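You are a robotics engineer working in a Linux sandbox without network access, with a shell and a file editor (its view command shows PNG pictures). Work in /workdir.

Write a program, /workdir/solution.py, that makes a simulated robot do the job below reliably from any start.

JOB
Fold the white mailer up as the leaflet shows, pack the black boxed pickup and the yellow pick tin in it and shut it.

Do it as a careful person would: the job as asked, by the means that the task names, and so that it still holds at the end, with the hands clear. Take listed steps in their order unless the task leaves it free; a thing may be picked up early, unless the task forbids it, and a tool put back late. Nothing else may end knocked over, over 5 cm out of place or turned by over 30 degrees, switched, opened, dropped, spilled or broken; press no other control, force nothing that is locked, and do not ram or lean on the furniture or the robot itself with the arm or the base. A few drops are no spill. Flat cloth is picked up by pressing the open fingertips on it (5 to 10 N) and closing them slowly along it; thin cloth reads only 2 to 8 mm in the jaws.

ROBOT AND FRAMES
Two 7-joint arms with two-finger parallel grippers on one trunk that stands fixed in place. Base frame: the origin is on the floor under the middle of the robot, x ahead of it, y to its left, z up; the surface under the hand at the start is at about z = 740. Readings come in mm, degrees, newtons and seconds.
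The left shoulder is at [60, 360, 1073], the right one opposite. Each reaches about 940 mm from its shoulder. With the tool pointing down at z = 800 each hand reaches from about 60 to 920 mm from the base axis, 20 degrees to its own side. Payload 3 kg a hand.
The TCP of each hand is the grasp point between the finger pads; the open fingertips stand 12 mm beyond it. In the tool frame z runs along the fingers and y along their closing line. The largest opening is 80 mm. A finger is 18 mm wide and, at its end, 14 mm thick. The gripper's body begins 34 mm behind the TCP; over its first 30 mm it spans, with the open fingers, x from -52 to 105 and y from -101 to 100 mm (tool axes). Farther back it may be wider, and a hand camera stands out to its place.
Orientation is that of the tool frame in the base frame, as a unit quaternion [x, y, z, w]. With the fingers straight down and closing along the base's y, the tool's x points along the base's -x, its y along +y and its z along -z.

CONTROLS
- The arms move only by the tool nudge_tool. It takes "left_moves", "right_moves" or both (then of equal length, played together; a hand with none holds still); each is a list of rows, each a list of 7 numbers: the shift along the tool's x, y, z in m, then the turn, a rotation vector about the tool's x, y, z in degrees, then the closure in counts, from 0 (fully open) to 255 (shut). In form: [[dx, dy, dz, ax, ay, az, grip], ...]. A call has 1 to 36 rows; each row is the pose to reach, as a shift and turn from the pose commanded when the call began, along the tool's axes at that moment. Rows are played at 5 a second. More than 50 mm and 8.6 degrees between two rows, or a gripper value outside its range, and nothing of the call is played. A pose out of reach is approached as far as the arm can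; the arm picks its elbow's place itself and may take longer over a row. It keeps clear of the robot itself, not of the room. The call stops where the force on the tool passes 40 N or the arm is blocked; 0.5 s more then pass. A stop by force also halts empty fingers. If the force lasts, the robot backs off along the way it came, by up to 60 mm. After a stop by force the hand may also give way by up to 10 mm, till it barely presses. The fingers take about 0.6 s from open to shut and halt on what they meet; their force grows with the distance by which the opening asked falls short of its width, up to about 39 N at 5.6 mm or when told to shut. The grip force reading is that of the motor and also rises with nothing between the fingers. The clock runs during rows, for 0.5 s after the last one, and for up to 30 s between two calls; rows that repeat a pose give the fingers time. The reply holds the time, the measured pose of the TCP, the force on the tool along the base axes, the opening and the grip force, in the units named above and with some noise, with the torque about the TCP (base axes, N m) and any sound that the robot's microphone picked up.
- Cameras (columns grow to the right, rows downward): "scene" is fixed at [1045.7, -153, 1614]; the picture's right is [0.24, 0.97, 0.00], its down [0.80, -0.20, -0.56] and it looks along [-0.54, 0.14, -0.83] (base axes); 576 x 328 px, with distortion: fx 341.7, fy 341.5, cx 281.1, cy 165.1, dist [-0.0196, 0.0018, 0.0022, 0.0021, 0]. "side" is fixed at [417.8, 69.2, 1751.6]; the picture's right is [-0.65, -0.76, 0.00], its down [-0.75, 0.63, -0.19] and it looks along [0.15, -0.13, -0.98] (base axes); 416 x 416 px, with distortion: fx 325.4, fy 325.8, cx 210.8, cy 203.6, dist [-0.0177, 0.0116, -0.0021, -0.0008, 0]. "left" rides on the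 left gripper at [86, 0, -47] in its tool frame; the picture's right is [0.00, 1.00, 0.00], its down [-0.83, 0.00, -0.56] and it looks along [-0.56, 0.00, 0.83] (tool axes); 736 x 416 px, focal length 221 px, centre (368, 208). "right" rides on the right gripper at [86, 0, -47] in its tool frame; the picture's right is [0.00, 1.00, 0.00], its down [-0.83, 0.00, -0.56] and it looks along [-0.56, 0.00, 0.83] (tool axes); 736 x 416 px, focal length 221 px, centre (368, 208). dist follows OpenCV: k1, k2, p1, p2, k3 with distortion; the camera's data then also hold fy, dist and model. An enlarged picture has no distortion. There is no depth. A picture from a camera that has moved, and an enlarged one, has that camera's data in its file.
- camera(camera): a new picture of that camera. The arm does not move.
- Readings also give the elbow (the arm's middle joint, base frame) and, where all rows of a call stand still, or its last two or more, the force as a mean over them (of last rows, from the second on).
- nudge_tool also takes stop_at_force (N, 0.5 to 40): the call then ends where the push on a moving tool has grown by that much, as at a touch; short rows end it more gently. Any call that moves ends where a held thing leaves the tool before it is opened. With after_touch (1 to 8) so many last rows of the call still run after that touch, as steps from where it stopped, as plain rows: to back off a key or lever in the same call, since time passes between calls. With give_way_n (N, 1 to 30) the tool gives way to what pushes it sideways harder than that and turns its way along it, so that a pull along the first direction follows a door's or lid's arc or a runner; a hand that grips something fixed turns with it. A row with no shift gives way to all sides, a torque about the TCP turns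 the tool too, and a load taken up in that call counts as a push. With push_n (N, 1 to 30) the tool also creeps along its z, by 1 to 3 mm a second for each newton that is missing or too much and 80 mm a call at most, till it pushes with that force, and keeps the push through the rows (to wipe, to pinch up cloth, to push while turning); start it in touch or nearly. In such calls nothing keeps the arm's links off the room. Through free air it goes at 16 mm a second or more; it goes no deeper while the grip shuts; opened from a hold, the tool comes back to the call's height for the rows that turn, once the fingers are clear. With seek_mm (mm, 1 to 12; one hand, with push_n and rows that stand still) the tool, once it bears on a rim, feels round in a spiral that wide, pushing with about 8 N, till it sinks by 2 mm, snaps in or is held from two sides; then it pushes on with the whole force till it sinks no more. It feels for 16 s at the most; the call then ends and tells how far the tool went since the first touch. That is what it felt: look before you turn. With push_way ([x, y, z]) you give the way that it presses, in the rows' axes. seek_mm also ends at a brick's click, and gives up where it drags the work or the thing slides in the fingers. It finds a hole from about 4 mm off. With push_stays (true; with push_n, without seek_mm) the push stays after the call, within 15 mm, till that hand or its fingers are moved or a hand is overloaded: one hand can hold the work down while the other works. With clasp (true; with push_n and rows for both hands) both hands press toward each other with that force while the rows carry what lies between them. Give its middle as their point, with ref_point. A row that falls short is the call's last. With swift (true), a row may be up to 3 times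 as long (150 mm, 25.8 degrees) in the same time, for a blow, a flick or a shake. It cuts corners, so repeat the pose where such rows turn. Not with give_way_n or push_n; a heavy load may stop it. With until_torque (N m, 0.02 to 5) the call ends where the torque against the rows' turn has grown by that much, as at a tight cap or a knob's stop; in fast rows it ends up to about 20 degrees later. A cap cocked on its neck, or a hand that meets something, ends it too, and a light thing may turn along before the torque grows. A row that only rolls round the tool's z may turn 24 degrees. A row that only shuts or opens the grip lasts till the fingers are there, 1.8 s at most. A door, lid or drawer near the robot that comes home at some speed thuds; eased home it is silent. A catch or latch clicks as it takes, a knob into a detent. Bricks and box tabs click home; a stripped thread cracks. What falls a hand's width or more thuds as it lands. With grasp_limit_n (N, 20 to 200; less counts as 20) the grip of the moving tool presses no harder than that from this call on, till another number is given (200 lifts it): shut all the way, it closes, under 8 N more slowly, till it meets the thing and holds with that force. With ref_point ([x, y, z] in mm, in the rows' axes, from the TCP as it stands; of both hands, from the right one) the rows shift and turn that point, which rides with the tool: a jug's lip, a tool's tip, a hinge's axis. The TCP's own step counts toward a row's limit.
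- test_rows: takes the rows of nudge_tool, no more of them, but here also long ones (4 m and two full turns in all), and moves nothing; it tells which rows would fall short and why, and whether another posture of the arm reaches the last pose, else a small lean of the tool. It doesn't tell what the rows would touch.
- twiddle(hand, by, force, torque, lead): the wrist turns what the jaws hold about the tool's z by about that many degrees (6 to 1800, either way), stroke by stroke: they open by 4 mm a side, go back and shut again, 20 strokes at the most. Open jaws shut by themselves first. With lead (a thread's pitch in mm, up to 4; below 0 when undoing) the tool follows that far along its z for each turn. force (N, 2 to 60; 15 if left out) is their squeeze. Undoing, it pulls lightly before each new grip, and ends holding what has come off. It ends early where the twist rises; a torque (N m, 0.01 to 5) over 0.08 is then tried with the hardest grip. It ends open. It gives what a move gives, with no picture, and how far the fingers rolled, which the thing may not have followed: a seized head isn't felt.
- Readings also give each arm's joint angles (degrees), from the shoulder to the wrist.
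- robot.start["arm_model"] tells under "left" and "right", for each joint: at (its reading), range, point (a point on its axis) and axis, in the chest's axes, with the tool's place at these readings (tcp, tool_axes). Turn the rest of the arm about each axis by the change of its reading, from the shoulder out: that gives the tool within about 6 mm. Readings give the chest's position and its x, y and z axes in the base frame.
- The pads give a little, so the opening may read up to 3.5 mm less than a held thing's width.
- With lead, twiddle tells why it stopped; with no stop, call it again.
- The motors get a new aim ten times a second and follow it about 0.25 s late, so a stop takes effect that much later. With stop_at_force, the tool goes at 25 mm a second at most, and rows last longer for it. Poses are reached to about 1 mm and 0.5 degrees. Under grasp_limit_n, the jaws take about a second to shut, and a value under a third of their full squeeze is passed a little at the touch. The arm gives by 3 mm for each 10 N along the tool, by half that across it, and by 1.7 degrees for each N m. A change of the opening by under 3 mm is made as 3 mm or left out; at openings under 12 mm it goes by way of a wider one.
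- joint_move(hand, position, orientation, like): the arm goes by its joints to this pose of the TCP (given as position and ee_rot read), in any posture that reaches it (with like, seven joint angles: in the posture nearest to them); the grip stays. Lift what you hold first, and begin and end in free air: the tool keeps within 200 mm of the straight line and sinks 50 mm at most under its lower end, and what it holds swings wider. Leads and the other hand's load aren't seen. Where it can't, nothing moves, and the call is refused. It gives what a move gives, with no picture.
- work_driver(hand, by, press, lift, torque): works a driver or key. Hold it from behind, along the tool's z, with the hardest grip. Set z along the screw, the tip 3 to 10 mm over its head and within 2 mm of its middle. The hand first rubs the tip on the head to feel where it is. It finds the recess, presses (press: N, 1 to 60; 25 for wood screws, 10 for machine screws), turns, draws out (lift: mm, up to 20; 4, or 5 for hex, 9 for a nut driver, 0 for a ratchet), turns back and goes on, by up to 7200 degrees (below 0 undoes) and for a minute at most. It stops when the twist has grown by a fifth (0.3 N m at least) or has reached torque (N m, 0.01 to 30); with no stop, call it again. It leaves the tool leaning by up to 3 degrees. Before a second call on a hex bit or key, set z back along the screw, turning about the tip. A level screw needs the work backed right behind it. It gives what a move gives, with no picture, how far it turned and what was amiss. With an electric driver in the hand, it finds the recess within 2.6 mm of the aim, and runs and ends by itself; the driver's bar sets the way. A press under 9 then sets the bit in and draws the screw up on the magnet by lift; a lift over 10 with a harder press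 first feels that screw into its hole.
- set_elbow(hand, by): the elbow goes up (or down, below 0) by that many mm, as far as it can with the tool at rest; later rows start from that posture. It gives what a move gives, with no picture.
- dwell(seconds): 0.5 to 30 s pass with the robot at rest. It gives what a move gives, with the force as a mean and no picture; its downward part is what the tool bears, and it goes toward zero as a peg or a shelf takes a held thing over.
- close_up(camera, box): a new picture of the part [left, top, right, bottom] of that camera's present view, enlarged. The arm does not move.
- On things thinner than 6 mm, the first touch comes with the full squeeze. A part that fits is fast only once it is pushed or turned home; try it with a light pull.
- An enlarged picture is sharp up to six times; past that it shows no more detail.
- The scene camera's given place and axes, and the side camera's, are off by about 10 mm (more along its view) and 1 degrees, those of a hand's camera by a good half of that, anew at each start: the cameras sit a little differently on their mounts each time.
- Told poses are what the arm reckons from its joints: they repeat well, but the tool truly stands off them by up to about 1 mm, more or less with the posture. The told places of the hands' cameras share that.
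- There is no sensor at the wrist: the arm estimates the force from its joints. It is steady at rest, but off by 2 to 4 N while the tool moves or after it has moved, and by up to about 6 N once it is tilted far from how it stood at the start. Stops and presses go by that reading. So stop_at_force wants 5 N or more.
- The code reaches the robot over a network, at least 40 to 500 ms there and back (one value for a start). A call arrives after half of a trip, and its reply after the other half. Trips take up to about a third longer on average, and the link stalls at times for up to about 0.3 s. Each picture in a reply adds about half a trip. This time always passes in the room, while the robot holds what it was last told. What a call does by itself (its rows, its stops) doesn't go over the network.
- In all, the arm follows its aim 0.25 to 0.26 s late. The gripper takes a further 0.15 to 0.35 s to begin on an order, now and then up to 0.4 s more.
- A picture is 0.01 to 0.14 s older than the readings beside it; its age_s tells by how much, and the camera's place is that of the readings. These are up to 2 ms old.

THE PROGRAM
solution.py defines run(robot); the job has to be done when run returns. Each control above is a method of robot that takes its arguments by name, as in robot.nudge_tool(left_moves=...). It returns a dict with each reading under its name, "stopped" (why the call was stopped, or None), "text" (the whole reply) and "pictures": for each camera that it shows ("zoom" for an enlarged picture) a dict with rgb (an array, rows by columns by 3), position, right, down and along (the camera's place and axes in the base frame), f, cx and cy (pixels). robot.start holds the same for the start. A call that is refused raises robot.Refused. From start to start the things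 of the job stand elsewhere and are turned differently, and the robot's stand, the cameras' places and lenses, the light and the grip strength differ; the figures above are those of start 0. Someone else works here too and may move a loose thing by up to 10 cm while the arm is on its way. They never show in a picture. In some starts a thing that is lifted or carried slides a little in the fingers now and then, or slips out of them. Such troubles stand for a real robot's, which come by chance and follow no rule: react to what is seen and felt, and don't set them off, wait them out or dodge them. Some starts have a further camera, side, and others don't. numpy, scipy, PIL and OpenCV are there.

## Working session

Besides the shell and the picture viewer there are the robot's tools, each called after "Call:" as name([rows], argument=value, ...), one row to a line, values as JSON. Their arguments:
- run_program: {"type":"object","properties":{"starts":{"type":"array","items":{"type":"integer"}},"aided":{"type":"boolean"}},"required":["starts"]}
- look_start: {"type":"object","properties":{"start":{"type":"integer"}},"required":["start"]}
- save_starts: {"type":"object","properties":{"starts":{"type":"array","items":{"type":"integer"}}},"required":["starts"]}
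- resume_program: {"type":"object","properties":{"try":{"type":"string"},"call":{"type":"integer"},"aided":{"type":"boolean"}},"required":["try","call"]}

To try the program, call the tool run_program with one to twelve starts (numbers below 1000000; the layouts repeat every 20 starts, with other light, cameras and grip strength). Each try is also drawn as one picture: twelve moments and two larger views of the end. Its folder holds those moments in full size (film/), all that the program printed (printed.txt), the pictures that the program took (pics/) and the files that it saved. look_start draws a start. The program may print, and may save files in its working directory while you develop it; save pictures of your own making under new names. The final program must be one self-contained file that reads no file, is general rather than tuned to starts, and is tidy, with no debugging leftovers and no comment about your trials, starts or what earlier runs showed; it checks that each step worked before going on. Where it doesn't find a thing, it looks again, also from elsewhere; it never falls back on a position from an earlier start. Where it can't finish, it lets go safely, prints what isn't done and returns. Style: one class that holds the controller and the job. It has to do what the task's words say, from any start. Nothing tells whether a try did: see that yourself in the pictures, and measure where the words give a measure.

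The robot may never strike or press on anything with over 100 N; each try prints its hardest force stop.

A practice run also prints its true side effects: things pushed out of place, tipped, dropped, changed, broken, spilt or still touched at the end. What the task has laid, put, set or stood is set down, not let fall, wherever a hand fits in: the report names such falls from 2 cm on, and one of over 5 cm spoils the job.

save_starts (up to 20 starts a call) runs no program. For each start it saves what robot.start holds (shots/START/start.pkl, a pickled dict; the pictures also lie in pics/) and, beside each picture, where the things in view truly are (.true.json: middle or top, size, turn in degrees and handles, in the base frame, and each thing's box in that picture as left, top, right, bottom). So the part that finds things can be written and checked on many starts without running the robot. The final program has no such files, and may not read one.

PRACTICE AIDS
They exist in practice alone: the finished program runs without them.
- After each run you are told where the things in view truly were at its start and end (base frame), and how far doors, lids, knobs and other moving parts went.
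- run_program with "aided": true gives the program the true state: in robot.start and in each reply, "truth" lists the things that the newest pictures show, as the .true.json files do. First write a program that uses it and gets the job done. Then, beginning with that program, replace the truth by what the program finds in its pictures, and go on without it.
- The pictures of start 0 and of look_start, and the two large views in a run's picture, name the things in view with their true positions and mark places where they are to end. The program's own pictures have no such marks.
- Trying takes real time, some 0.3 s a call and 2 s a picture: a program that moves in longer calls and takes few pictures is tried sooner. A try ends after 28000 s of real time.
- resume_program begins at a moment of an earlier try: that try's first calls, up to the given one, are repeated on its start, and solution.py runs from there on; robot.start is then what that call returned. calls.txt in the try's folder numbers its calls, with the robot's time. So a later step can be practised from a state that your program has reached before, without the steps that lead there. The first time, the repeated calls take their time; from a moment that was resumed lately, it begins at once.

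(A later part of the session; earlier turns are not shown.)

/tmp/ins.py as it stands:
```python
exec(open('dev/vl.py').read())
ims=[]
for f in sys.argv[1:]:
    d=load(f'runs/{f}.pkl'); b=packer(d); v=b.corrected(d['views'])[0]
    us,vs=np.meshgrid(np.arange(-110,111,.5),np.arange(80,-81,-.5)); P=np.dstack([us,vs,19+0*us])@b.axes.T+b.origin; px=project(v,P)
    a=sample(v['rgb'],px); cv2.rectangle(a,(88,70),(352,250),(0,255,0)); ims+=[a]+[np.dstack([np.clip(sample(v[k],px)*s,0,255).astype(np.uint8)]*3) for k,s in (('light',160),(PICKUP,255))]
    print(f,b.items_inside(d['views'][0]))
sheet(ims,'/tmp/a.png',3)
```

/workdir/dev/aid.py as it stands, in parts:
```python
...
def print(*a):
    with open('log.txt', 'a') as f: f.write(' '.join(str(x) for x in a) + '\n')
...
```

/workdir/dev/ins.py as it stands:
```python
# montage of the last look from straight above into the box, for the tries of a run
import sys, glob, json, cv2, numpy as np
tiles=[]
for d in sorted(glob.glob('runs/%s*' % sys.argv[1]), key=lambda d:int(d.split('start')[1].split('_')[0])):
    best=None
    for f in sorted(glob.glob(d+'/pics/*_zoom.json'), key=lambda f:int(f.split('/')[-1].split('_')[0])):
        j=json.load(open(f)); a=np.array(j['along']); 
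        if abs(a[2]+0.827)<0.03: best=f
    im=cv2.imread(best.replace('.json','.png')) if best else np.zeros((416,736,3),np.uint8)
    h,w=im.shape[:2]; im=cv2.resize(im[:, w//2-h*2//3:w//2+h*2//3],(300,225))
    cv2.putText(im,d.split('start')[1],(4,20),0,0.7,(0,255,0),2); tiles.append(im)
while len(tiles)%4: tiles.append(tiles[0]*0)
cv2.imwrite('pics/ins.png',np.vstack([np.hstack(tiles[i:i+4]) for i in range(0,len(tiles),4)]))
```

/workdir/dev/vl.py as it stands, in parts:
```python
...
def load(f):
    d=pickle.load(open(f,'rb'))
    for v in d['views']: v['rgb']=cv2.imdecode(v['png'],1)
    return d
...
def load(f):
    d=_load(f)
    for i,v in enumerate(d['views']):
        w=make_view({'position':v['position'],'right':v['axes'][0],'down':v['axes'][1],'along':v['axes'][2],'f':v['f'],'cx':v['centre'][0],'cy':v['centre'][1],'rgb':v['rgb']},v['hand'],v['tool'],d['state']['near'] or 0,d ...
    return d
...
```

Call:
run_program(starts=[141,143,145,147,150,153,154,156], aided=false)

```text
start 141: the program ran to its end; ended at 1397 s after 531 calls; force stops 0; side effects: none; picture: runs/124_start141/film.png
truly, at the start (base frame, mm): white mailer middle [405.0, 94.0, 741.0], turned -86.0 degrees; black boxed pickup middle [483.0, 349.0, 749.0], turned -71.0 degrees; white mailer inside top [409.0, 94.0, 743.0], turned -86.0 degrees; yellow pick tin middle [458.0, -303.0, 748.0], turned -120.0 degrees; white mailer left inner wall middle [393.0, 276.0, 741.0], turned to 0.0 degrees (shut 90.0, open 0.0); white mailer left back ear middle [480.0, 207.0, 741.0], turned to 0.0 degrees (shut 90.0, open 0.0); white mailer left wall top middle [395.0, 244.0, 741.0], turned to 0.0 degrees (shut 90.0, open 0.0); white mailer left outer wall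 middle [397.0, 211.0, 741.0], turned to -0.0 degrees (shut 90.0, open 0.0); white mailer left lid wing middle [564.0, 203.0, 741.0], turned to 0.0 degrees (shut 90.0, open 0.0); white mailer left front ear middle [316.0, 196.0, 741.0], turned to -0.0 degrees (shut 90.0, open 0.0); mailer leaflet middle [843.0, 5.0, 873.0], turned -92.0 degrees; white mailer back wall middle [488.0, 99.0, 741.0], turned to -0.0 degrees (shut 90.0, open 0.0); white mailer lid middle [570.0, 105.0, 741.0], turned to -0.0 degrees (shut 90.0, open 0.0); white mailer right lid wing middle [577.0, 6.0, 741.0], turned to 0.0 degrees (shut 90.0, open 0.0); white mailer right back ear middle [494.0, -9.0, 741.0], turned to 0.0 degrees (shut 90.0, open 0.0); white mailer tuck flap middle [648.0, 110.0, 741.0], turned to -0.0 degrees (shut 90.0, open 0.0)
truly, at the end (base frame, mm): white mailer middle [450.0, -3.0, 741.0], turned -88.0 degrees; black boxed pickup middle [448.0, 28.0, 752.0], turned 2.0 degrees; white mailer inside top [454.0, -2.0, 743.0], turned -88.0 degrees; yellow pick tin middle [443.0, -30.0, 751.0], turned -118.0 degrees; white mailer right wall top middle [453.0, -88.0, 801.0], turned to 87.6 degrees (shut 90.0, open 0.0); white mailer left wall top middle [446.0, 83.0, 801.0], turned to 87.9 degrees (shut 90.0, open 0.0); white mailer right lid wing middle [454.0, -80.0, 777.0], turned to 89.0 degrees (shut 90.0, open 0.0); white mailer right outer wall middle [453.0, -91.0, 771.0], turned to 89.5 degrees (shut 90.0, open 0.0); white mailer left lid wing middle [448.0, 75.0, 777.0], turned to 89.0 degrees (shut 90.0, open 0.0); white mailer left outer wall middle [446.0, 86.0, 771.0], turned to 89.5 degrees (shut 90.0, open 0.0); white mailer right back ear middle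 [483.0, -86.0, 769.0], turned to 89.5 degrees (shut 90.0, open 0.0); white mailer right inner wall middle [453.0, -84.0, 772.0], turned to 91.7 degrees (shut 90.0, open 0.0); white mailer left front ear middle [416.0, 81.0, 770.0], turned to 89.5 degrees (shut 90.0, open 0.0); white mailer left inner wall middle [447.0, 79.0, 772.0], turned to 91.4 degrees (shut 90.0, open 0.0); white mailer right front ear middle [423.0, -89.0, 770.0], turned to 89.5 degrees (shut 90.0, open 0.0); white mailer left back ear middle [476.0, 84.0, 769.0], turned to 89.5 degrees (shut 90.0, open 0.0)
truly, parts that move: white mailer left inner wall turns from 90 (shut) to 0 (open) degrees: 0 at the start, 0 to 135.7 on the way, 91.4 at the end; white mailer left back ear turns from 90 (shut) to 0 (open) degrees: 0 at the start, -20.8 to 141.6 on the way, 89.5 at the end; white mailer left wall top turns from 90 (shut) to 0 (open) degrees: 0 at the start, -5.5 to 89.2 on the way, 87.9 at the end; white mailer left outer wall turns from 90 (shut) to 0 (open) degrees: -0 at the start, -2.2 to 90.6 on the way, 89.5 at the end; white mailer left lid wing turns from 90 (shut) to 0 (open) degrees: 0 at the start, 0 to 151 on the way, 89 at the end; white mailer left front ear turns from 90 (shut) to 0 (open) degrees: -0 at the start, -23.9 to 150 on the way, 89.5 at the end; white mailer back wall turns from 90 (shut) to 0 (open) degrees: -0 at the start, -0 to 145.2 on the way, 91.3 at the end; white mailer lid turns from 90 (shut) to 0 (open) degrees: -0 at the start, -0.2 to 91.3 on the way, 91.3 at the end

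start 143: the program ran to its end; ended at 1466 s after 551 calls; force stops 0; side effects: none; picture: runs/124_start143/film.png
truly, at the start (base frame, mm): white mailer middle [376.0, -20.0, 741.0], turned -103.0 degrees; black boxed pickup middle [437.0, 247.0, 749.0], turned -49.0 degrees; white mailer inside top [380.0, -21.0, 743.0], turned -103.0 degrees; yellow pick tin middle [442.0, -388.0, 748.0], turned -87.0 degrees; white mailer left lid wing middle [560.0, 38.0, 741.0], turned to 0.0 degrees (shut 90.0, open 0.0); white mailer left back ear middle [481.0, 67.0, 741.0], turned to 0.0 degrees (shut 90.0, open 0.0); white mailer left inner wall middle [418.0, 158.0, 741.0], turned to 0.0 degrees (shut 90.0, open 0.0); white mailer left wall top middle [411.0, 127.0, 741.0], turned to 0.0 degrees (shut 90.0, open 0.0); white mailer right lid wing middle [515.0, -154.0, 741.0], turned to 0.0 degrees (shut 90.0, open 0.0); white mailer left outer wall middle [403.0, 95.0, 741.0], turned to -0.0 degrees (shut 90.0, open 0.0); mailer leaflet middle [770.0, -68.0, 873.0], turned -79.0 degrees; white mailer right back ear middle [431.0, -145.0, 741.0], turned to 0.0 degrees (shut 90.0, open 0.0); white mailer lid middle [537.0, -58.0, 741.0], turned to -0.0 degrees (shut 90.0, open 0.0); white mailer back wall middle [457.0, -39.0, 741.0], turned to -0.0 degrees (shut 90.0, open 0.0); white mailer tuck flap middle [613.0, -76.0, 741.0], turned to -0.0 degrees (shut 90.0, open 0.0); white mailer right inner wall middle [334.0, -198.0, 741.0], turned to 0.0 degrees (shut 90.0, open 0.0)
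truly, at the end (base frame, mm): white mailer middle [447.0, -80.0, 741.0], turned -90.0 degrees; black boxed pickup middle [449.0, -50.0, 752.0], turned 1.0 degrees; white mailer inside top [451.0, -80.0, 743.0], turned -90.0 degrees; yellow pick tin middle [444.0, -106.0, 751.0], turned -86.0 degrees; white mailer left wall top middle [446.0, 5.0, 801.0], turned to 87.6 degrees (shut 90.0, open 0.0); white mailer right wall top middle [447.0, -165.0, 801.0], turned to 87.9 degrees (shut 90.0, open 0.0); white mailer left lid wing middle [447.0, -2.0, 777.0], turned to 89.0 degrees (shut 90.0, open 0.0); white mailer right lid wing middle [448.0, -157.0, 777.0], turned to 89.0 degrees (shut 90.0, open 0.0); white mailer left outer wall middle [446.0, 9.0, 771.0], turned to 89.5 degrees (shut 90.0, open 0.0); white mailer right outer wall middle [447.0, -168.0, 771.0], turned to 89.5 degrees (shut 90.0, open 0.0); white mailer left front ear middle [415.0, 5.0, 770.0], turned to 89.5 degrees (shut 90.0, open 0.0); white mailer right back ear middle [477.0, -165.0, 769.0], turned to 89.5 degrees (shut 90.0, open 0.0); white mailer left inner wall middle [446.0, 2.0, 772.0], turned to 91.7 degrees (shut 90.0, open 0.0); white mailer right inner wall middle [447.0, -161.0, 772.0], turned to 91.4 degrees (shut 90.0, open 0.0); white mailer left back ear middle [476.0, 6.0, 769.0], turned to 89.5 degrees (shut 90.0, open 0.0); white mailer right front ear middle [417.0, -165.0, 770.0], turned to 89.5 degrees (shut 90.0, open 0.0)
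truly, parts that move: white mailer left lid wing turns from 90 (shut) to 0 (open) degrees: 0 at the start, 0 to 147 on the way, 89 at the end; white mailer left back ear turns from 90 (shut) to 0 (open) degrees: 0 at the start, -23.3 to 142.7 on the way, 89.5 at the end; white mailer left inner wall turns from 90 (shut) to 0 (open) degrees: 0 at the start, 0 to 136 on the way, 91.7 at the end; white mailer left wall top turns from 90 (shut) to 0 (open) degrees: 0 at the start, -5.5 to 89 on the way, 87.6 at the end; white mailer right lid wing turns from 90 (shut) to 0 (open) degrees: 0 at the start, 0 to 149.8 on the way, 89 at the end; white mailer left outer wall turns from 90 (shut) to 0 (open) degrees: -0 at the start, -2 to 90.6 on the way, 89.5 at the end; white mailer right back ear turns from 90 (shut) to 0 (open) degrees: 0 at the start, -23.3 to 141.8 on the way, 89.5 at the end; white mailer lid turns from 90 (shut) to 0 (open) degrees: -0 at the start, -0 to 91.3 on the way, 91.3 at the end

start 145: the program ran to its end; ended at 1501 s after 573 calls; force stops 0; side effects: none; picture: runs/124_start145/film.png
truly, at the start (base frame, mm): white mailer middle [566.0, 23.0, 741.0], turned -38.0 degrees; black boxed pickup middle [580.0, 334.0, 749.0], turned 82.0 degrees; white mailer inside top [568.0, 26.0, 743.0], turned -38.0 degrees; yellow pick tin middle [566.0, -330.0, 748.0], turned -74.0 degrees; white mailer front wall middle [514.0, -43.0, 741.0], turned to 0.0 degrees (shut 90.0, open 0.0); white mailer right front ear middle [601.0, -109.0, 741.0], turned to -0.0 degrees (shut 90.0, open 0.0); white mailer right outer wall middle [659.0, -50.0, 741.0], turned to -0.0 degrees (shut 90.0, open 0.0); white mailer left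 front ear middle [429.0, 25.0, 741.0], turned to -0.0 degrees (shut 90.0, open 0.0); white mailer right wall top middle [685.0, -70.0, 741.0], turned to 0.0 degrees (shut 90.0, open 0.0); white mailer left inner wall middle [421.0, 136.0, 741.0], turned to 0.0 degrees (shut 90.0, open 0.0); white mailer left back ear middle [530.0, 155.0, 741.0], turned to 0.0 degrees (shut 90.0, open 0.0); white mailer right inner wall middle [710.0, -90.0, 741.0], turned to 0.0 degrees (shut 90.0, open 0.0); white mailer left wall top middle [447.0, 116.0, 741.0], turned to 0.0 degrees (shut 90.0, open 0.0); white mailer left lid wing middle [590.0, 214.0, 741.0], turned to 0.0 degrees (shut 90.0, open 0.0); white mailer left outer wall middle [472.0, 96.0, 741.0], turned to -0.0 degrees (shut 90.0, open 0.0); white mailer right back ear middle [702.0, 21.0, 741.0], turned to 0.0 degrees (shut 90.0, open 0.0)
truly, at the end (base frame, mm): white mailer middle [453.0, -34.0, 741.0], turned -90.0 degrees; black boxed pickup middle [456.0, -4.0, 752.0], turned -180.0 degrees; white mailer inside top [457.0, -34.0, 743.0], turned -90.0 degrees; yellow pick tin middle [448.0, -61.0, 751.0], turned -74.0 degrees; white mailer left wall top middle [453.0, 51.0, 801.0], turned to 87.7 degrees (shut 90.0, open 0.0); white mailer right wall top middle [452.0, -119.0, 801.0], turned to 87.7 degrees (shut 90.0, open 0.0); white mailer left lid wing middle [454.0, 43.0, 777.0], turned to 89.0 degrees (shut 90.0, open 0.0); white mailer left outer wall middle [453.0, 55.0, 771.0], turned to 89.5 degrees (shut 90.0, open 0.0); white mailer left front ear middle [423.0, 51.0, 770.0], turned to 89.5 degrees (shut 90.0, open 0.0); white mailer left inner wall middle [453.0, 47.0, 772.0], turned to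 91.6 degrees (shut 90.0, open 0.0); white mailer right lid wing middle [453.0, -111.0, 777.0], turned to 89.0 degrees (shut 90.0, open 0.0); white mailer right outer wall middle [452.0, -123.0, 771.0], turned to 89.5 degrees (shut 90.0, open 0.0); white mailer right back ear middle [482.0, -119.0, 769.0], turned to 89.5 degrees (shut 90.0, open 0.0); white mailer right inner wall middle [452.0, -115.0, 772.0], turned to 91.6 degrees (shut 90.0, open 0.0); white mailer left back ear middle [483.0, 51.0, 769.0], turned to 89.5 degrees (shut 90.0, open 0.0); white mailer right front ear middle [422.0, -119.0, 770.0], turned to 89.5 degrees (shut 90.0, open 0.0)
truly, parts that move: white mailer front wall turns from 90 (shut) to 0 (open) degrees: 0 at the start, 0 to 147.7 on the way, 89.1 at the end; white mailer right front ear turns from 90 (shut) to 0 (open) degrees: -0 at the start, -27.1 to 149.1 on the way, 89.5 at the end; white mailer right outer wall turns from 90 (shut) to 0 (open) degrees: -0 at the start, -2 to 90.6 on the way, 89.5 at the end; white mailer left front ear turns from 90 (shut) to 0 (open) degrees: -0 at the start, -27.1 to 151.5 on the way, 89.5 at the end; white mailer right wall top turns from 90 (shut) to 0 (open) degrees: 0 at the start, -5.5 to 89 on the way, 87.7 at the end; white mailer left inner wall turns from 90 (shut) to 0 (open) degrees: 0 at the start, 0 to 135 on the way, 91.6 at the end; white mailer left back ear turns from 90 (shut) to 0 (open) degrees: 0 at the start, -18.7 to 143.1 on the way, 89.5 at the end; white mailer right inner wall turns from 90 (shut) to 0 (open) degrees: 0 at the start, 0 to 137.7 on the way, 91.6 at the end

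start 147: the program ran to its end; ended at 1581 s after 574 calls; force stops 0; side effects: none; picture: runs/124_start147/film.png
truly, at the start (base frame, mm): white mailer middle [429.0, -197.0, 741.0], turned -81.0 degrees; black boxed pickup middle [462.0, 218.0, 749.0], turned 147.0 degrees; white mailer inside top [432.0, -197.0, 743.0], turned -81.0 degrees; yellow pick tin middle [499.0, -472.0, 748.0], turned -105.0 degrees; white mailer right inner wall middle [458.0, -378.0, 741.0], turned to 0.0 degrees (shut 90.0, open 0.0); white mailer right wall top middle [453.0, -346.0, 741.0], turned to 0.0 degrees (shut 90.0, open 0.0); white mailer right outer wall middle [448.0, -314.0, 741.0], turned to -0.0 degrees (shut 90.0, open 0.0); white mailer right front ear middle [365.0, -318.0, 741.0], turned to -0.0 degrees (shut 90.0, open 0.0); white mailer right back ear middle [527.0, -291.0, 741.0], turned to 0.0 degrees (shut 90.0, open 0.0); white mailer left lid wing middle [576.0, -73.0, 741.0], turned to 0.0 degrees (shut 90.0, open 0.0); white mailer left back ear middle [492.0, -77.0, 741.0], turned to 0.0 degrees (shut 90.0, open 0.0); white mailer right lid wing middle [608.0, -268.0, 741.0], turned to 0.0 degrees (shut 90.0, open 0.0); white mailer front wall middle [346.0, -211.0, 741.0], turned to 0.0 degrees (shut 90.0, open 0.0); white mailer tuck flap middle [669.0, -158.0, 741.0], turned to -0.0 degrees (shut 90.0, open 0.0); white mailer back wall middle [511.0, -184.0, 741.0], turned to -0.0 degrees (shut 90.0, open 0.0); mailer leaflet middle [853.0, -126.0, 873.0], turned -76.0 degrees
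truly, at the end (base frame, mm): white mailer middle [458.0, -95.0, 741.0], turned -87.0 degrees; black boxed pickup middle [463.0, -66.0, 752.0], turned -177.0 degrees; white mailer inside top [462.0, -95.0, 743.0], turned -87.0 degrees; yellow pick tin middle [458.0, -121.0, 751.0], turned 129.0 degrees; white mailer left wall top middle [454.0, -10.0, 801.0], turned to 87.8 degrees (shut 90.0, open 0.0); white mailer right wall top middle [462.0, -180.0, 801.0], turned to 88.3 degrees (shut 90.0, open 0.0); white mailer left lid wing middle [455.0, -18.0, 777.0], turned to 89.0 degrees (shut 90.0, open 0.0); white mailer left outer wall middle [454.0, -7.0, 771.0], turned to 89.5 degrees (shut 90.0, open 0.0); white mailer right lid wing middle [462.0, -172.0, 777.0], turned to 89.0 degrees (shut 90.0, open 0.0); white mailer right outer wall middle [462.0, -184.0, 771.0], turned to 89.5 degrees (shut 90.0, open 0.0); white mailer right back ear middle [491.0, -179.0, 769.0], turned to 89.5 degrees (shut 90.0, open 0.0); white mailer left inner wall middle [454.0, -14.0, 772.0], turned to 91.5 degrees (shut 90.0, open 0.0); white mailer left front ear middle [423.0, -11.0, 770.0], turned to 89.5 degrees (shut 90.0, open 0.0); white mailer right inner wall middle [461.0, -176.0, 772.0], turned to 91.0 degrees (shut 90.0, open 0.0); white mailer left back ear middle [484.0, -9.0, 769.0], turned to 89.5 degrees (shut 90.0, open 0.0); white mailer right front ear middle [431.0, -181.0, 770.0], turned to 89.5 degrees (shut 90.0, open 0.0)
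truly, parts that move: white mailer right inner wall turns from 90 (shut) to 0 (open) degrees: 0 at the start, 0 to 136.4 on the way, 91 at the end; white mailer right wall top turns from 90 (shut) to 0 (open) degrees: 0 at the start, -5.6 to 89.7 on the way, 88.3 at the end; white mailer right outer wall turns from 90 (shut) to 0 (open) degrees: -0 at the start, -2.1 to 90.6 on the way, 89.5 at the end; white mailer right front ear turns from 90 (shut) to 0 (open) degrees: -0 at the start, -27.8 to 148.5 on the way, 89.5 at the end; white mailer right back ear turns from 90 (shut) to 0 (open) degrees: 0 at the start, -21 to 144.3 on the way, 89.5 at the end; white mailer left lid wing turns from 90 (shut) to 0 (open) degrees: 0 at the start, 0 to 147.7 on the way, 89 at the end; white mailer left back ear turns from 90 (shut) to 0 (open) degrees: 0 at the start, -21 to 142.3 on the way, 89.5 at the end; white mailer right lid wing turns from 90 (shut) to 0 (open) degrees: 0 at the start, 0 to 149.3 on the way, 89 at the end
Interrupted: the pick tin is not held well

start 150: the program ran to its end; ended at 1501 s after 577 calls; force stops 0; side effects: none; picture: runs/124_start150/film.png
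truly, at the start (base frame, mm): white mailer middle [365.0, -65.0, 741.0], turned -88.0 degrees; black boxed pickup middle [401.0, 262.0, 749.0], turned -76.0 degrees; white mailer inside top [369.0, -64.0, 743.0], turned -88.0 degrees; yellow pick tin middle [391.0, -375.0, 748.0], turned -94.0 degrees; white mailer right inner wall middle [371.0, -248.0, 741.0], turned to 0.0 degrees (shut 90.0, open 0.0); white mailer left lid wing middle [528.0, 39.0, 741.0], turned to 0.0 degrees (shut 90.0, open 0.0); white mailer right back ear middle [451.0, -171.0, 741.0], turned to 0.0 degrees (shut 90.0, open 0.0); white mailer right wall top middle [370.0, -215.0, 741.0], turned to 0.0 degrees (shut 90.0, open 0.0); white mailer right lid wing middle [535.0, -158.0, 741.0], turned to 0.0 degrees (shut 90.0, open 0.0); white mailer left back ear middle [444.0, 47.0, 741.0], turned to 0.0 degrees (shut 90.0, open 0.0); white mailer right outer wall middle [369.0, -183.0, 741.0], turned to -0.0 degrees (shut 90.0, open 0.0); mailer leaflet middle [736.0, -120.0, 873.0], turned -92.0 degrees; white mailer left inner wall middle [360.0, 118.0, 741.0], turned to 0.0 degrees (shut 90.0, open 0.0); white mailer left wall top middle [361.0, 86.0, 741.0], turned to 0.0 degrees (shut 90.0, open 0.0); white mailer tuck flap middle [609.0, -57.0, 741.0], turned to -0.0 degrees (shut 90.0, open 0.0); white mailer lid middle [531.0, -59.0, 741.0], turned to -0.0 degrees (shut 90.0, open 0.0)
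truly, at the end (base frame, mm): white mailer middle [435.0, -67.0, 741.0], turned -91.0 degrees; black boxed pickup middle [432.0, -40.0, 752.0], turned -1.0 degrees; white mailer inside top [439.0, -67.0, 743.0], turned -91.0 degrees; yellow pick tin middle [427.0, -99.0, 751.0], turned 130.0 degrees; white mailer left wall top middle [436.0, 18.0, 801.0], turned to 87.7 degrees (shut 90.0, open 0.0); white mailer right wall top middle [434.0, -153.0, 801.0], turned to 88.0 degrees (shut 90.0, open 0.0); white mailer left lid wing middle [437.0, 10.0, 777.0], turned to 89.0 degrees (shut 90.0, open 0.0); white mailer left outer wall middle [436.0, 21.0, 771.0], turned to 89.5 degrees (shut 90.0, open 0.0); white mailer right lid wing middle [435.0, -145.0, 777.0], turned to 89.0 degrees (shut 90.0, open 0.0); white mailer left front ear middle [406.0, 18.0, 770.0], turned to 89.5 degrees (shut 90.0, open 0.0); white mailer right outer wall middle [434.0, -156.0, 771.0], turned to 89.5 degrees (shut 90.0, open 0.0); white mailer right back ear middle [464.0, -153.0, 769.0], turned to 89.5 degrees (shut 90.0, open 0.0); white mailer left inner wall middle [436.0, 14.0, 772.0], turned to 91.6 degrees (shut 90.0, open 0.0); white mailer right inner wall middle [434.0, -149.0, 772.0], turned to 91.3 degrees (shut 90.0, open 0.0); white mailer left back ear middle [466.0, 17.0, 769.0], turned to 89.5 degrees (shut 90.0, open 0.0); white mailer right front ear middle [403.0, -152.0, 770.0], turned to 89.5 degrees (shut 90.0, open 0.0)
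truly, parts that move: white mailer right inner wall turns from 90 (shut) to 0 (open) degrees: 0 at the start, 0 to 135.7 on the way, 91.3 at the end; white mailer left lid wing turns from 90 (shut) to 0 (open) degrees: 0 at the start, 0 to 147.7 on the way, 89 at the end; white mailer right back ear turns from 90 (shut) to 0 (open) degrees: 0 at the start, -21.2 to 139.6 on the way, 89.5 at the end; white mailer right wall top turns from 90 (shut) to 0 (open) degrees: 0 at the start, -5.6 to 89.3 on the way, 88 at the end; white mailer right lid wing turns from 90 (shut) to 0 (open) degrees: 0 at the start, -0.1 to 148.3 on the way, 89 at the end; white mailer left back ear turns from 90 (shut) to 0 (open) degrees: 0 at the start, -21.2 to 142.2 on the way, 89.5 at the end; white mailer right outer wall turns from 90 (shut) to 0 (open) degrees: -0 at the start, -2.1 to 90.6 on the way, 89.5 at the end; white mailer left inner wall turns from 90 (shut) to 0 (open) degrees: 0 at the start, 0 to 136.1 on the way, 91.6 at the end

start 153: the program ran to its end; ended at 1414 s after 527 calls; force stops 0; side effects: none; picture: runs/124_start153/film.png
truly, at the start (base frame, mm): white mailer middle [387.0, -48.0, 741.0], turned -63.0 degrees; black boxed pickup middle [454.0, 294.0, 749.0], turned -133.0 degrees; white mailer inside top [390.0, -47.0, 743.0], turned -63.0 degrees; yellow pick tin middle [404.0, -318.0, 748.0], turned -84.0 degrees; white mailer left lid wing middle [491.0, 114.0, 741.0], turned to 0.0 degrees (shut 90.0, open 0.0); white mailer right inner wall middle [469.0, -212.0, 741.0], turned to 0.0 degrees (shut 90.0, open 0.0); white mailer tuck flap middle [605.0, 60.0, 741.0], turned to -0.0 degrees (shut 90.0, open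 0.0); white mailer lid middle [535.0, 26.0, 741.0], turned to -0.0 degrees (shut 90.0, open 0.0); white mailer left back ear middle [412.0, 86.0, 741.0], turned to 0.0 degrees (shut 90.0, open 0.0); white mailer right wall top middle [454.0, -183.0, 741.0], turned to 0.0 degrees (shut 90.0, open 0.0); white mailer right back ear middle [509.0, -109.0, 741.0], turned to 0.0 degrees (shut 90.0, open 0.0); white mailer right outer wall middle [440.0, -154.0, 741.0], turned to -0.0 degrees (shut 90.0, open 0.0); white mailer right lid wing middle [579.0, -62.0, 741.0], turned to 0.0 degrees (shut 90.0, open 0.0); mailer leaflet middle [803.0, -57.0, 873.0], turned -90.0 degrees; white mailer back wall middle [462.0, -11.0, 741.0], turned to -0.0 degrees (shut 90.0, open 0.0); white mailer left outer wall middle [334.0, 57.0, 741.0], turned to -0.0 degrees (shut 90.0, open 0.0)
truly, at the end (base frame, mm): white mailer middle [440.0, -36.0, 741.0], turned -92.0 degrees; black boxed pickup middle [441.0, -9.0, 752.0], turned -3.0 degrees; white mailer inside top [444.0, -36.0, 743.0], turned -92.0 degrees; yellow pick tin middle [434.0, -66.0, 751.0], turned 137.0 degrees; white mailer left wall top middle [443.0, 49.0, 801.0], turned to 87.7 degrees (shut 90.0, open 0.0); white mailer right wall top middle [437.0, -121.0, 801.0], turned to 87.8 degrees (shut 90.0, open 0.0); white mailer left lid wing middle [443.0, 41.0, 777.0], turned to 89.0 degrees (shut 90.0, open 0.0); white mailer left outer wall middle [443.0, 52.0, 771.0], turned to 89.5 degrees (shut 90.0, open 0.0); white mailer left front ear middle [412.0, 50.0, 770.0], turned to 89.5 degrees (shut 90.0, open 0.0); white mailer left inner wall middle [443.0, 45.0, 772.0], turned to 91.6 degrees (shut 90.0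, open 0.0); white mailer right lid wing middle [438.0, -114.0, 777.0], turned to 89.0 degrees (shut 90.0, open 0.0); white mailer right back ear middle [467.0, -122.0, 769.0], turned to 89.5 degrees (shut 90.0, open 0.0); white mailer right outer wall middle [437.0, -125.0, 771.0], turned to 89.5 degrees (shut 90.0, open 0.0); white mailer right inner wall middle [437.0, -118.0, 772.0], turned to 91.4 degrees (shut 90.0, open 0.0); white mailer left back ear middle [473.0, 48.0, 769.0], turned to 89.5 degrees (shut 90.0, open 0.0); white mailer right front ear middle [407.0, -120.0, 770.0], turned to 89.5 degrees (shut 90.0, open 0.0)
truly, parts that move: white mailer left lid wing turns from 90 (shut) to 0 (open) degrees: 0 at the start, 0 to 150.6 on the way, 89 at the end; white mailer right inner wall turns from 90 (shut) to 0 (open) degrees: 0 at the start, 0 to 136.1 on the way, 91.4 at the end; white mailer tuck flap turns from 90 (shut) to 0 (open) degrees: -0 at the start, -0 to 139.9 on the way, 88.2 at the end; white mailer lid turns from 90 (shut) to 0 (open) degrees: -0 at the start, -2.5 to 91.3 on the way, 91.3 at the end; white mailer left back ear turns from 90 (shut) to 0 (open) degrees: 0 at the start, -23.9 to 142.1 on the way, 89.5 at the end; white mailer right wall top turns from 90 (shut) to 0 (open) degrees: 0 at the start, -5.6 to 89.2 on the way, 87.8 at the end; white mailer right back ear turns from 90 (shut) to 0 (open) degrees: 0 at the start, -23.9 to 141.2 on the way, 89.5 at the end; white mailer right outer wall turns from 90 (shut) to 0 (open) degrees: -0 at the start, -2.1 to 90.6 on the way, 89.5 at the end

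start 154: the program ran to its end; ended at 1527 s after 565 calls; force stops 0; side effects: none; picture: runs/124_start154/film.png
truly, at the start (base frame, mm): white mailer middle [383.0, -221.0, 741.0], turned -79.0 degrees; black boxed pickup middle [414.0, 122.0, 749.0], turned -39.0 degrees; white mailer inside top [387.0, -220.0, 743.0], turned -79.0 degrees; yellow pick tin middle [399.0, -518.0, 748.0], turned -103.0 degrees; white mailer right inner wall middle [419.0, -401.0, 741.0], turned to 0.0 degrees (shut 90.0, open 0.0); white mailer right wall top middle [413.0, -369.0, 741.0], turned to 0.0 degrees (shut 90.0, open 0.0); white mailer right outer wall middle [406.0, -337.0, 741.0], turned to -0.0 degrees (shut 90.0, open 0.0); white mailer right front ear middle [324.0, -344.0, 741.0], turned to -0.0 degrees (shut 90.0, open 0.0); white mailer right back ear middle [485.0, -312.0, 741.0], turned to 0.0 degrees (shut 90.0, open 0.0); white mailer left wall top middle [353.0, -73.0, 741.0], turned to 0.0 degrees (shut 90.0, open 0.0); white mailer left inner wall middle [347.0, -42.0, 741.0], turned to 0.0 degrees (shut 90.0, open 0.0); white mailer left back ear middle [442.0, -99.0, 741.0], turned to 0.0 degrees (shut 90.0, open 0.0); white mailer left outer wall middle [360.0, -106.0, 741.0], turned to -0.0 degrees (shut 90.0, open 0.0); white mailer right lid wing middle [565.0, -285.0, 741.0], turned to 0.0 degrees (shut 90.0, open 0.0); white mailer left lid wing middle [526.0, -92.0, 741.0], turned to 0.0 degrees (shut 90.0, open 0.0); white mailer left front ear middle [281.0, -131.0, 741.0], turned to -0.0 degrees (shut 90.0, open 0.0)
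truly, at the end (base frame, mm): white mailer middle [435.0, -199.0, 741.0], turned -93.0 degrees; black boxed pickup middle [442.0, -168.0, 752.0], turned -3.0 degrees; white mailer inside top [439.0, -199.0, 743.0], turned -93.0 degrees; yellow pick tin middle [432.0, -224.0, 751.0], turned -61.0 degrees; white mailer left wall top middle [439.0, -114.0, 801.0], turned to 87.5 degrees (shut 90.0, open 0.0); white mailer right wall top middle [432.0, -284.0, 801.0], turned to 87.9 degrees (shut 90.0, open 0.0); white mailer left lid wing middle [439.0, -122.0, 777.0], turned to 89.0 degrees (shut 90.0, open 0.0); white mailer left outer wall middle [439.0, -111.0, 771.0], turned to 89.5 degrees (shut 90.0, open 0.0); white mailer left front ear middle [408.0, -113.0, 770.0], turned to 89.5 degrees (shut 90.0, open 0.0); white mailer right back ear middle [461.0, -285.0, 769.0], turned to 89.5 degrees (shut 90.0, open 0.0); white mailer right lid wing middle [433.0, -276.0, 777.0], turned to 89.0 degrees (shut 90.0, open 0.0); white mailer left inner wall middle [439.0, -118.0, 772.0], turned to 91.8 degrees (shut 90.0, open 0.0); white mailer right outer wall middle [431.0, -288.0, 771.0], turned to 89.5 degrees (shut 90.0, open 0.0); white mailer right inner wall middle [432.0, -280.0, 772.0], turned to 91.4 degrees (shut 90.0, open 0.0); white mailer left back ear middle [469.0, -115.0, 769.0], turned to 89.5 degrees (shut 90.0, open 0.0); white mailer right front ear middle [401.0, -283.0, 770.0], turned to 89.5 degrees (shut 90.0, open 0.0)
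truly, parts that move: white mailer right inner wall turns from 90 (shut) to 0 (open) degrees: 0 at the start, 0 to 137 on the way, 91.4 at the end; white mailer right wall top turns from 90 (shut) to 0 (open) degrees: 0 at the start, -5.6 to 89.3 on the way, 87.9 at the end; white mailer right outer wall turns from 90 (shut) to 0 (open) degrees: -0 at the start, -2.2 to 90.6 on the way, 89.5 at the end; white mailer right front ear turns from 90 (shut) to 0 (open) degrees: -0 at the start, -26.5 to 148.4 on the way, 89.5 at the end; white mailer right back ear turns from 90 (shut) to 0 (open) degrees: 0 at the start, -25.2 to 144.7 on the way, 89.5 at the end; white mailer left wall top turns from 90 (shut) to 0 (open) degrees: 0 at the start, -5.6 to 88.9 on the way, 87.5 at the end; white mailer left inner wall turns from 90 (shut) to 0 (open) degrees: 0 at the start, 0 to 135.5 on the way, 91.8 at the end; white mailer left back ear turns from 90 (shut) to 0 (open) degrees: 0 at the start, -25.2 to 142.4 on the way, 89.5 at the end

start 156: the program ran to its end; ended at 1565 s after 617 calls; force stops 0; side effects: none; picture: runs/124_start156/film.png
truly, at the start (base frame, mm): white mailer middle [385.0, -114.0, 741.0], turned -100.0 degrees; black boxed pickup middle [455.0, 170.0, 749.0], turned 96.0 degrees; white mailer inside top [389.0, -115.0, 743.0], turned -100.0 degrees; yellow pick tin middle [431.0, -429.0, 748.0], turned -98.0 degrees; white mailer right inner wall middle [354.0, -294.0, 741.0], turned to 0.0 degrees (shut 90.0, open 0.0); white mailer right wall top middle [360.0, -263.0, 741.0], turned to 0.0 degrees (shut 90.0, open 0.0); white mailer right back ear middle [448.0, -235.0, 741.0], turned to 0.0 degrees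 (shut 90.0, open 0.0); white mailer right outer wall middle [365.0, -230.0, 741.0], turned to -0.0 degrees (shut 90.0, open 0.0); white mailer right lid wing middle [532.0, -239.0, 741.0], turned to 0.0 degrees (shut 90.0, open 0.0); white mailer right front ear middle [286.0, -207.0, 741.0], turned to -0.0 degrees (shut 90.0, open 0.0); white mailer back wall middle [468.0, -128.0, 741.0], turned to -0.0 degrees (shut 90.0, open 0.0); white mailer lid middle [549.0, -142.0, 741.0], turned to -0.0 degrees (shut 90.0, open 0.0); white mailer left back ear middle [485.0, -21.0, 741.0], turned to 0.0 degrees (shut 90.0, open 0.0); white mailer left lid wing middle [566.0, -45.0, 741.0], turned to 0.0 degrees (shut 90.0, open 0.0); white mailer left inner wall middle [417.0, 66.0, 741.0], turned to 0.0 degrees (shut 90.0, open 0.0); white mailer left wall top middle [411.0, 35.0, 741.0], turned to 0.0 degrees (shut 90.0, open 0.0)
truly, at the end (base frame, mm): white mailer middle [454.0, -133.0, 741.0], turned -88.0 degrees; black boxed pickup middle [454.0, -103.0, 752.0], turned -178.0 degrees; white mailer inside top [458.0, -133.0, 743.0], turned -88.0 degrees; yellow pick tin middle [450.0, -161.0, 751.0], turned -97.0 degrees; white mailer left wall top middle [451.0, -48.0, 801.0], turned to 87.7 degrees (shut 90.0, open 0.0); white mailer right wall top middle [456.0, -218.0, 801.0], turned to 87.9 degrees (shut 90.0, open 0.0); white mailer left lid wing middle [452.0, -56.0, 777.0], turned to 89.0 degrees (shut 90.0, open 0.0); white mailer right lid wing middle [457.0, -210.0, 777.0], turned to 89.0 degrees (shut 90.0, open 0.0); white mailer left outer wall middle [451.0, -44.0, 771.0], turned to 89.5 degrees (shut 90.0, open 0.0); white mailer right outer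 wall middle [456.0, -222.0, 771.0], turned to 89.5 degrees (shut 90.0, open 0.0); white mailer left front ear middle [421.0, -49.0, 770.0], turned to 89.5 degrees (shut 90.0, open 0.0); white mailer left inner wall middle [451.0, -52.0, 772.0], turned to 91.6 degrees (shut 90.0, open 0.0); white mailer right inner wall middle [456.0, -214.0, 772.0], turned to 91.4 degrees (shut 90.0, open 0.0); white mailer left back ear middle [481.0, -47.0, 769.0], turned to 89.5 degrees (shut 90.0, open 0.0); white mailer right front ear middle [425.0, -219.0, 770.0], turned to 89.5 degrees (shut 90.0, open 0.0); white mailer lid middle [454.0, -133.0, 798.0], turned to 91.4 degrees (shut 90.0, open 0.0)
truly, parts that move: white mailer right inner wall turns from 90 (shut) to 0 (open) degrees: 0 at the start, 0 to 135.7 on the way, 91.4 at the end; white mailer right wall top turns from 90 (shut) to 0 (open) degrees: 0 at the start, -5.6 to 89.2 on the way, 87.9 at the end; white mailer right back ear turns from 90 (shut) to 0 (open) degrees: 0 at the start, -24.6 to 144.8 on the way, 89.5 at the end; white mailer right outer wall turns from 90 (shut) to 0 (open) degrees: -0 at the start, -2.1 to 90.6 on the way, 89.5 at the end; white mailer right lid wing turns from 90 (shut) to 0 (open) degrees: 0 at the start, 0 to 148.8 on the way, 89 at the end; white mailer right front ear turns from 90 (shut) to 0 (open) degrees: -0 at the start, -27.8 to 151.4 on the way, 89.5 at the end; white mailer back wall turns from 90 (shut) to 0 (open) degrees: -0 at the start, -0.1 to 146.6 on the way, 91.2 at the end; white mailer lid turns from 90 (shut) to 0 (open) degrees: -0 at the start, -1.4 to 91.4 on the way, 91.4 at the end
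Interrupted: no arm gets there
```

```bash
cd /workdir && export PYTHONPATH=dev:$PYTHONPATH; cmp solution.py runs/124_start156/solution.py && cmp solution.py dev/final_123.py && echo same; python3 dev/ins.py 124_ && python3 - <<'E'
import glob, cv2, json, numpy as np
ends={141:(450,-3),143:(447,-80),145:(453,-34),147:(458,-95),150:(435,-67),153:(440,-36),154:(435,-199),156:(454,-133)}
tiles=[]
for s,(x,y) in ends.items():
    fs=sorted(glob.glob(f'runs/124_start{s}/pics/*_zoom.json'),key=lambda f:int(f.split('/')[-1].split('_')[0]))[-2:]
    f=min(fs,key=lambda f:json.load(open(f))['position'][0]); j=json.load(open(f)); im=cv2.imread(f.replace('.json','.png'))
    r=(np.array([x,y,780.])-j['position'])@np.array([j['right'],j['down'],j['along']]).T
    c=np.array([j['cx'],j['cy']])+j['f']*r[:2]/r[2]; half=j['f']*135/r[2]; k=112/half
    t=cv2.warpAffine(im,np.array([[k,0,150-c[0]*k],[0,k,112-c[1]*k]]),(300,225),flags=cv2.INTER_CUBIC)
    cv2.putText(t,str(s),(4,20),0,0.7,(0,255,0),2); tiles.append(t)
cv2.imwrite('pics/both124.png',np.vstack([cv2.imread('pics/ins.png')]+[np.hstack(tiles[i:i+4]) for i in (0,4)]))
for s in (147,156):
    for f in sorted(glob.glob(f'runs/124_start{s}/pics/*.json'),key=lambda f:int(f.split('/')[-1].split('_')[0])):
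        j=json.load(open(f))
        if 'position' in j and j['position'][2]<930: print(s,f.split('/')[-1],np.round(j['position']))
E
```

```text
same
147 486_left.json [377. 272. 851.]
147 517_right.json [ 438. -404.  852.]
147 552_right.json [ 482. -499.  852.]
156 464_left.json [445. 268. 851.]
156 563_left.json [553. 216. 851.]
156 596_right.json [ 342. -425.  852.]
```

View /workdir/pics/both124.png

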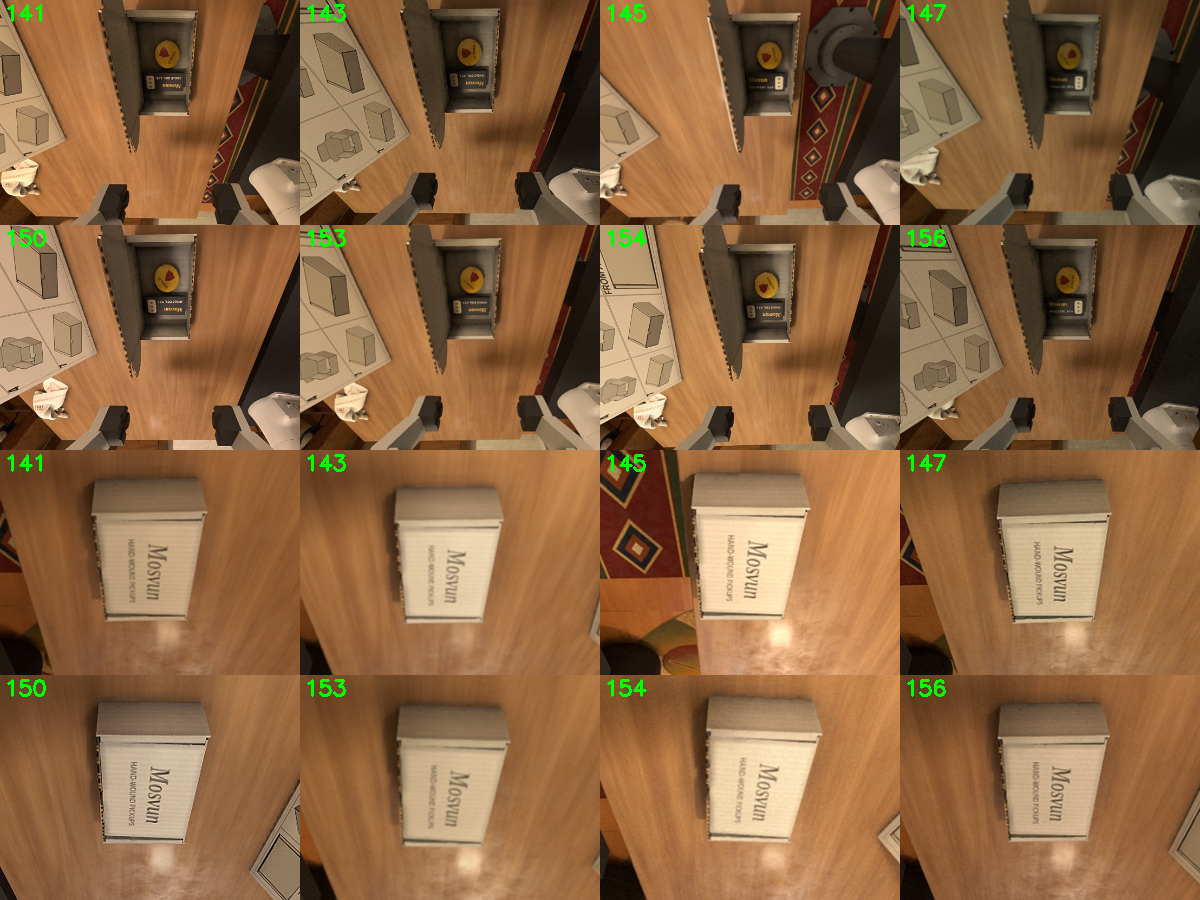

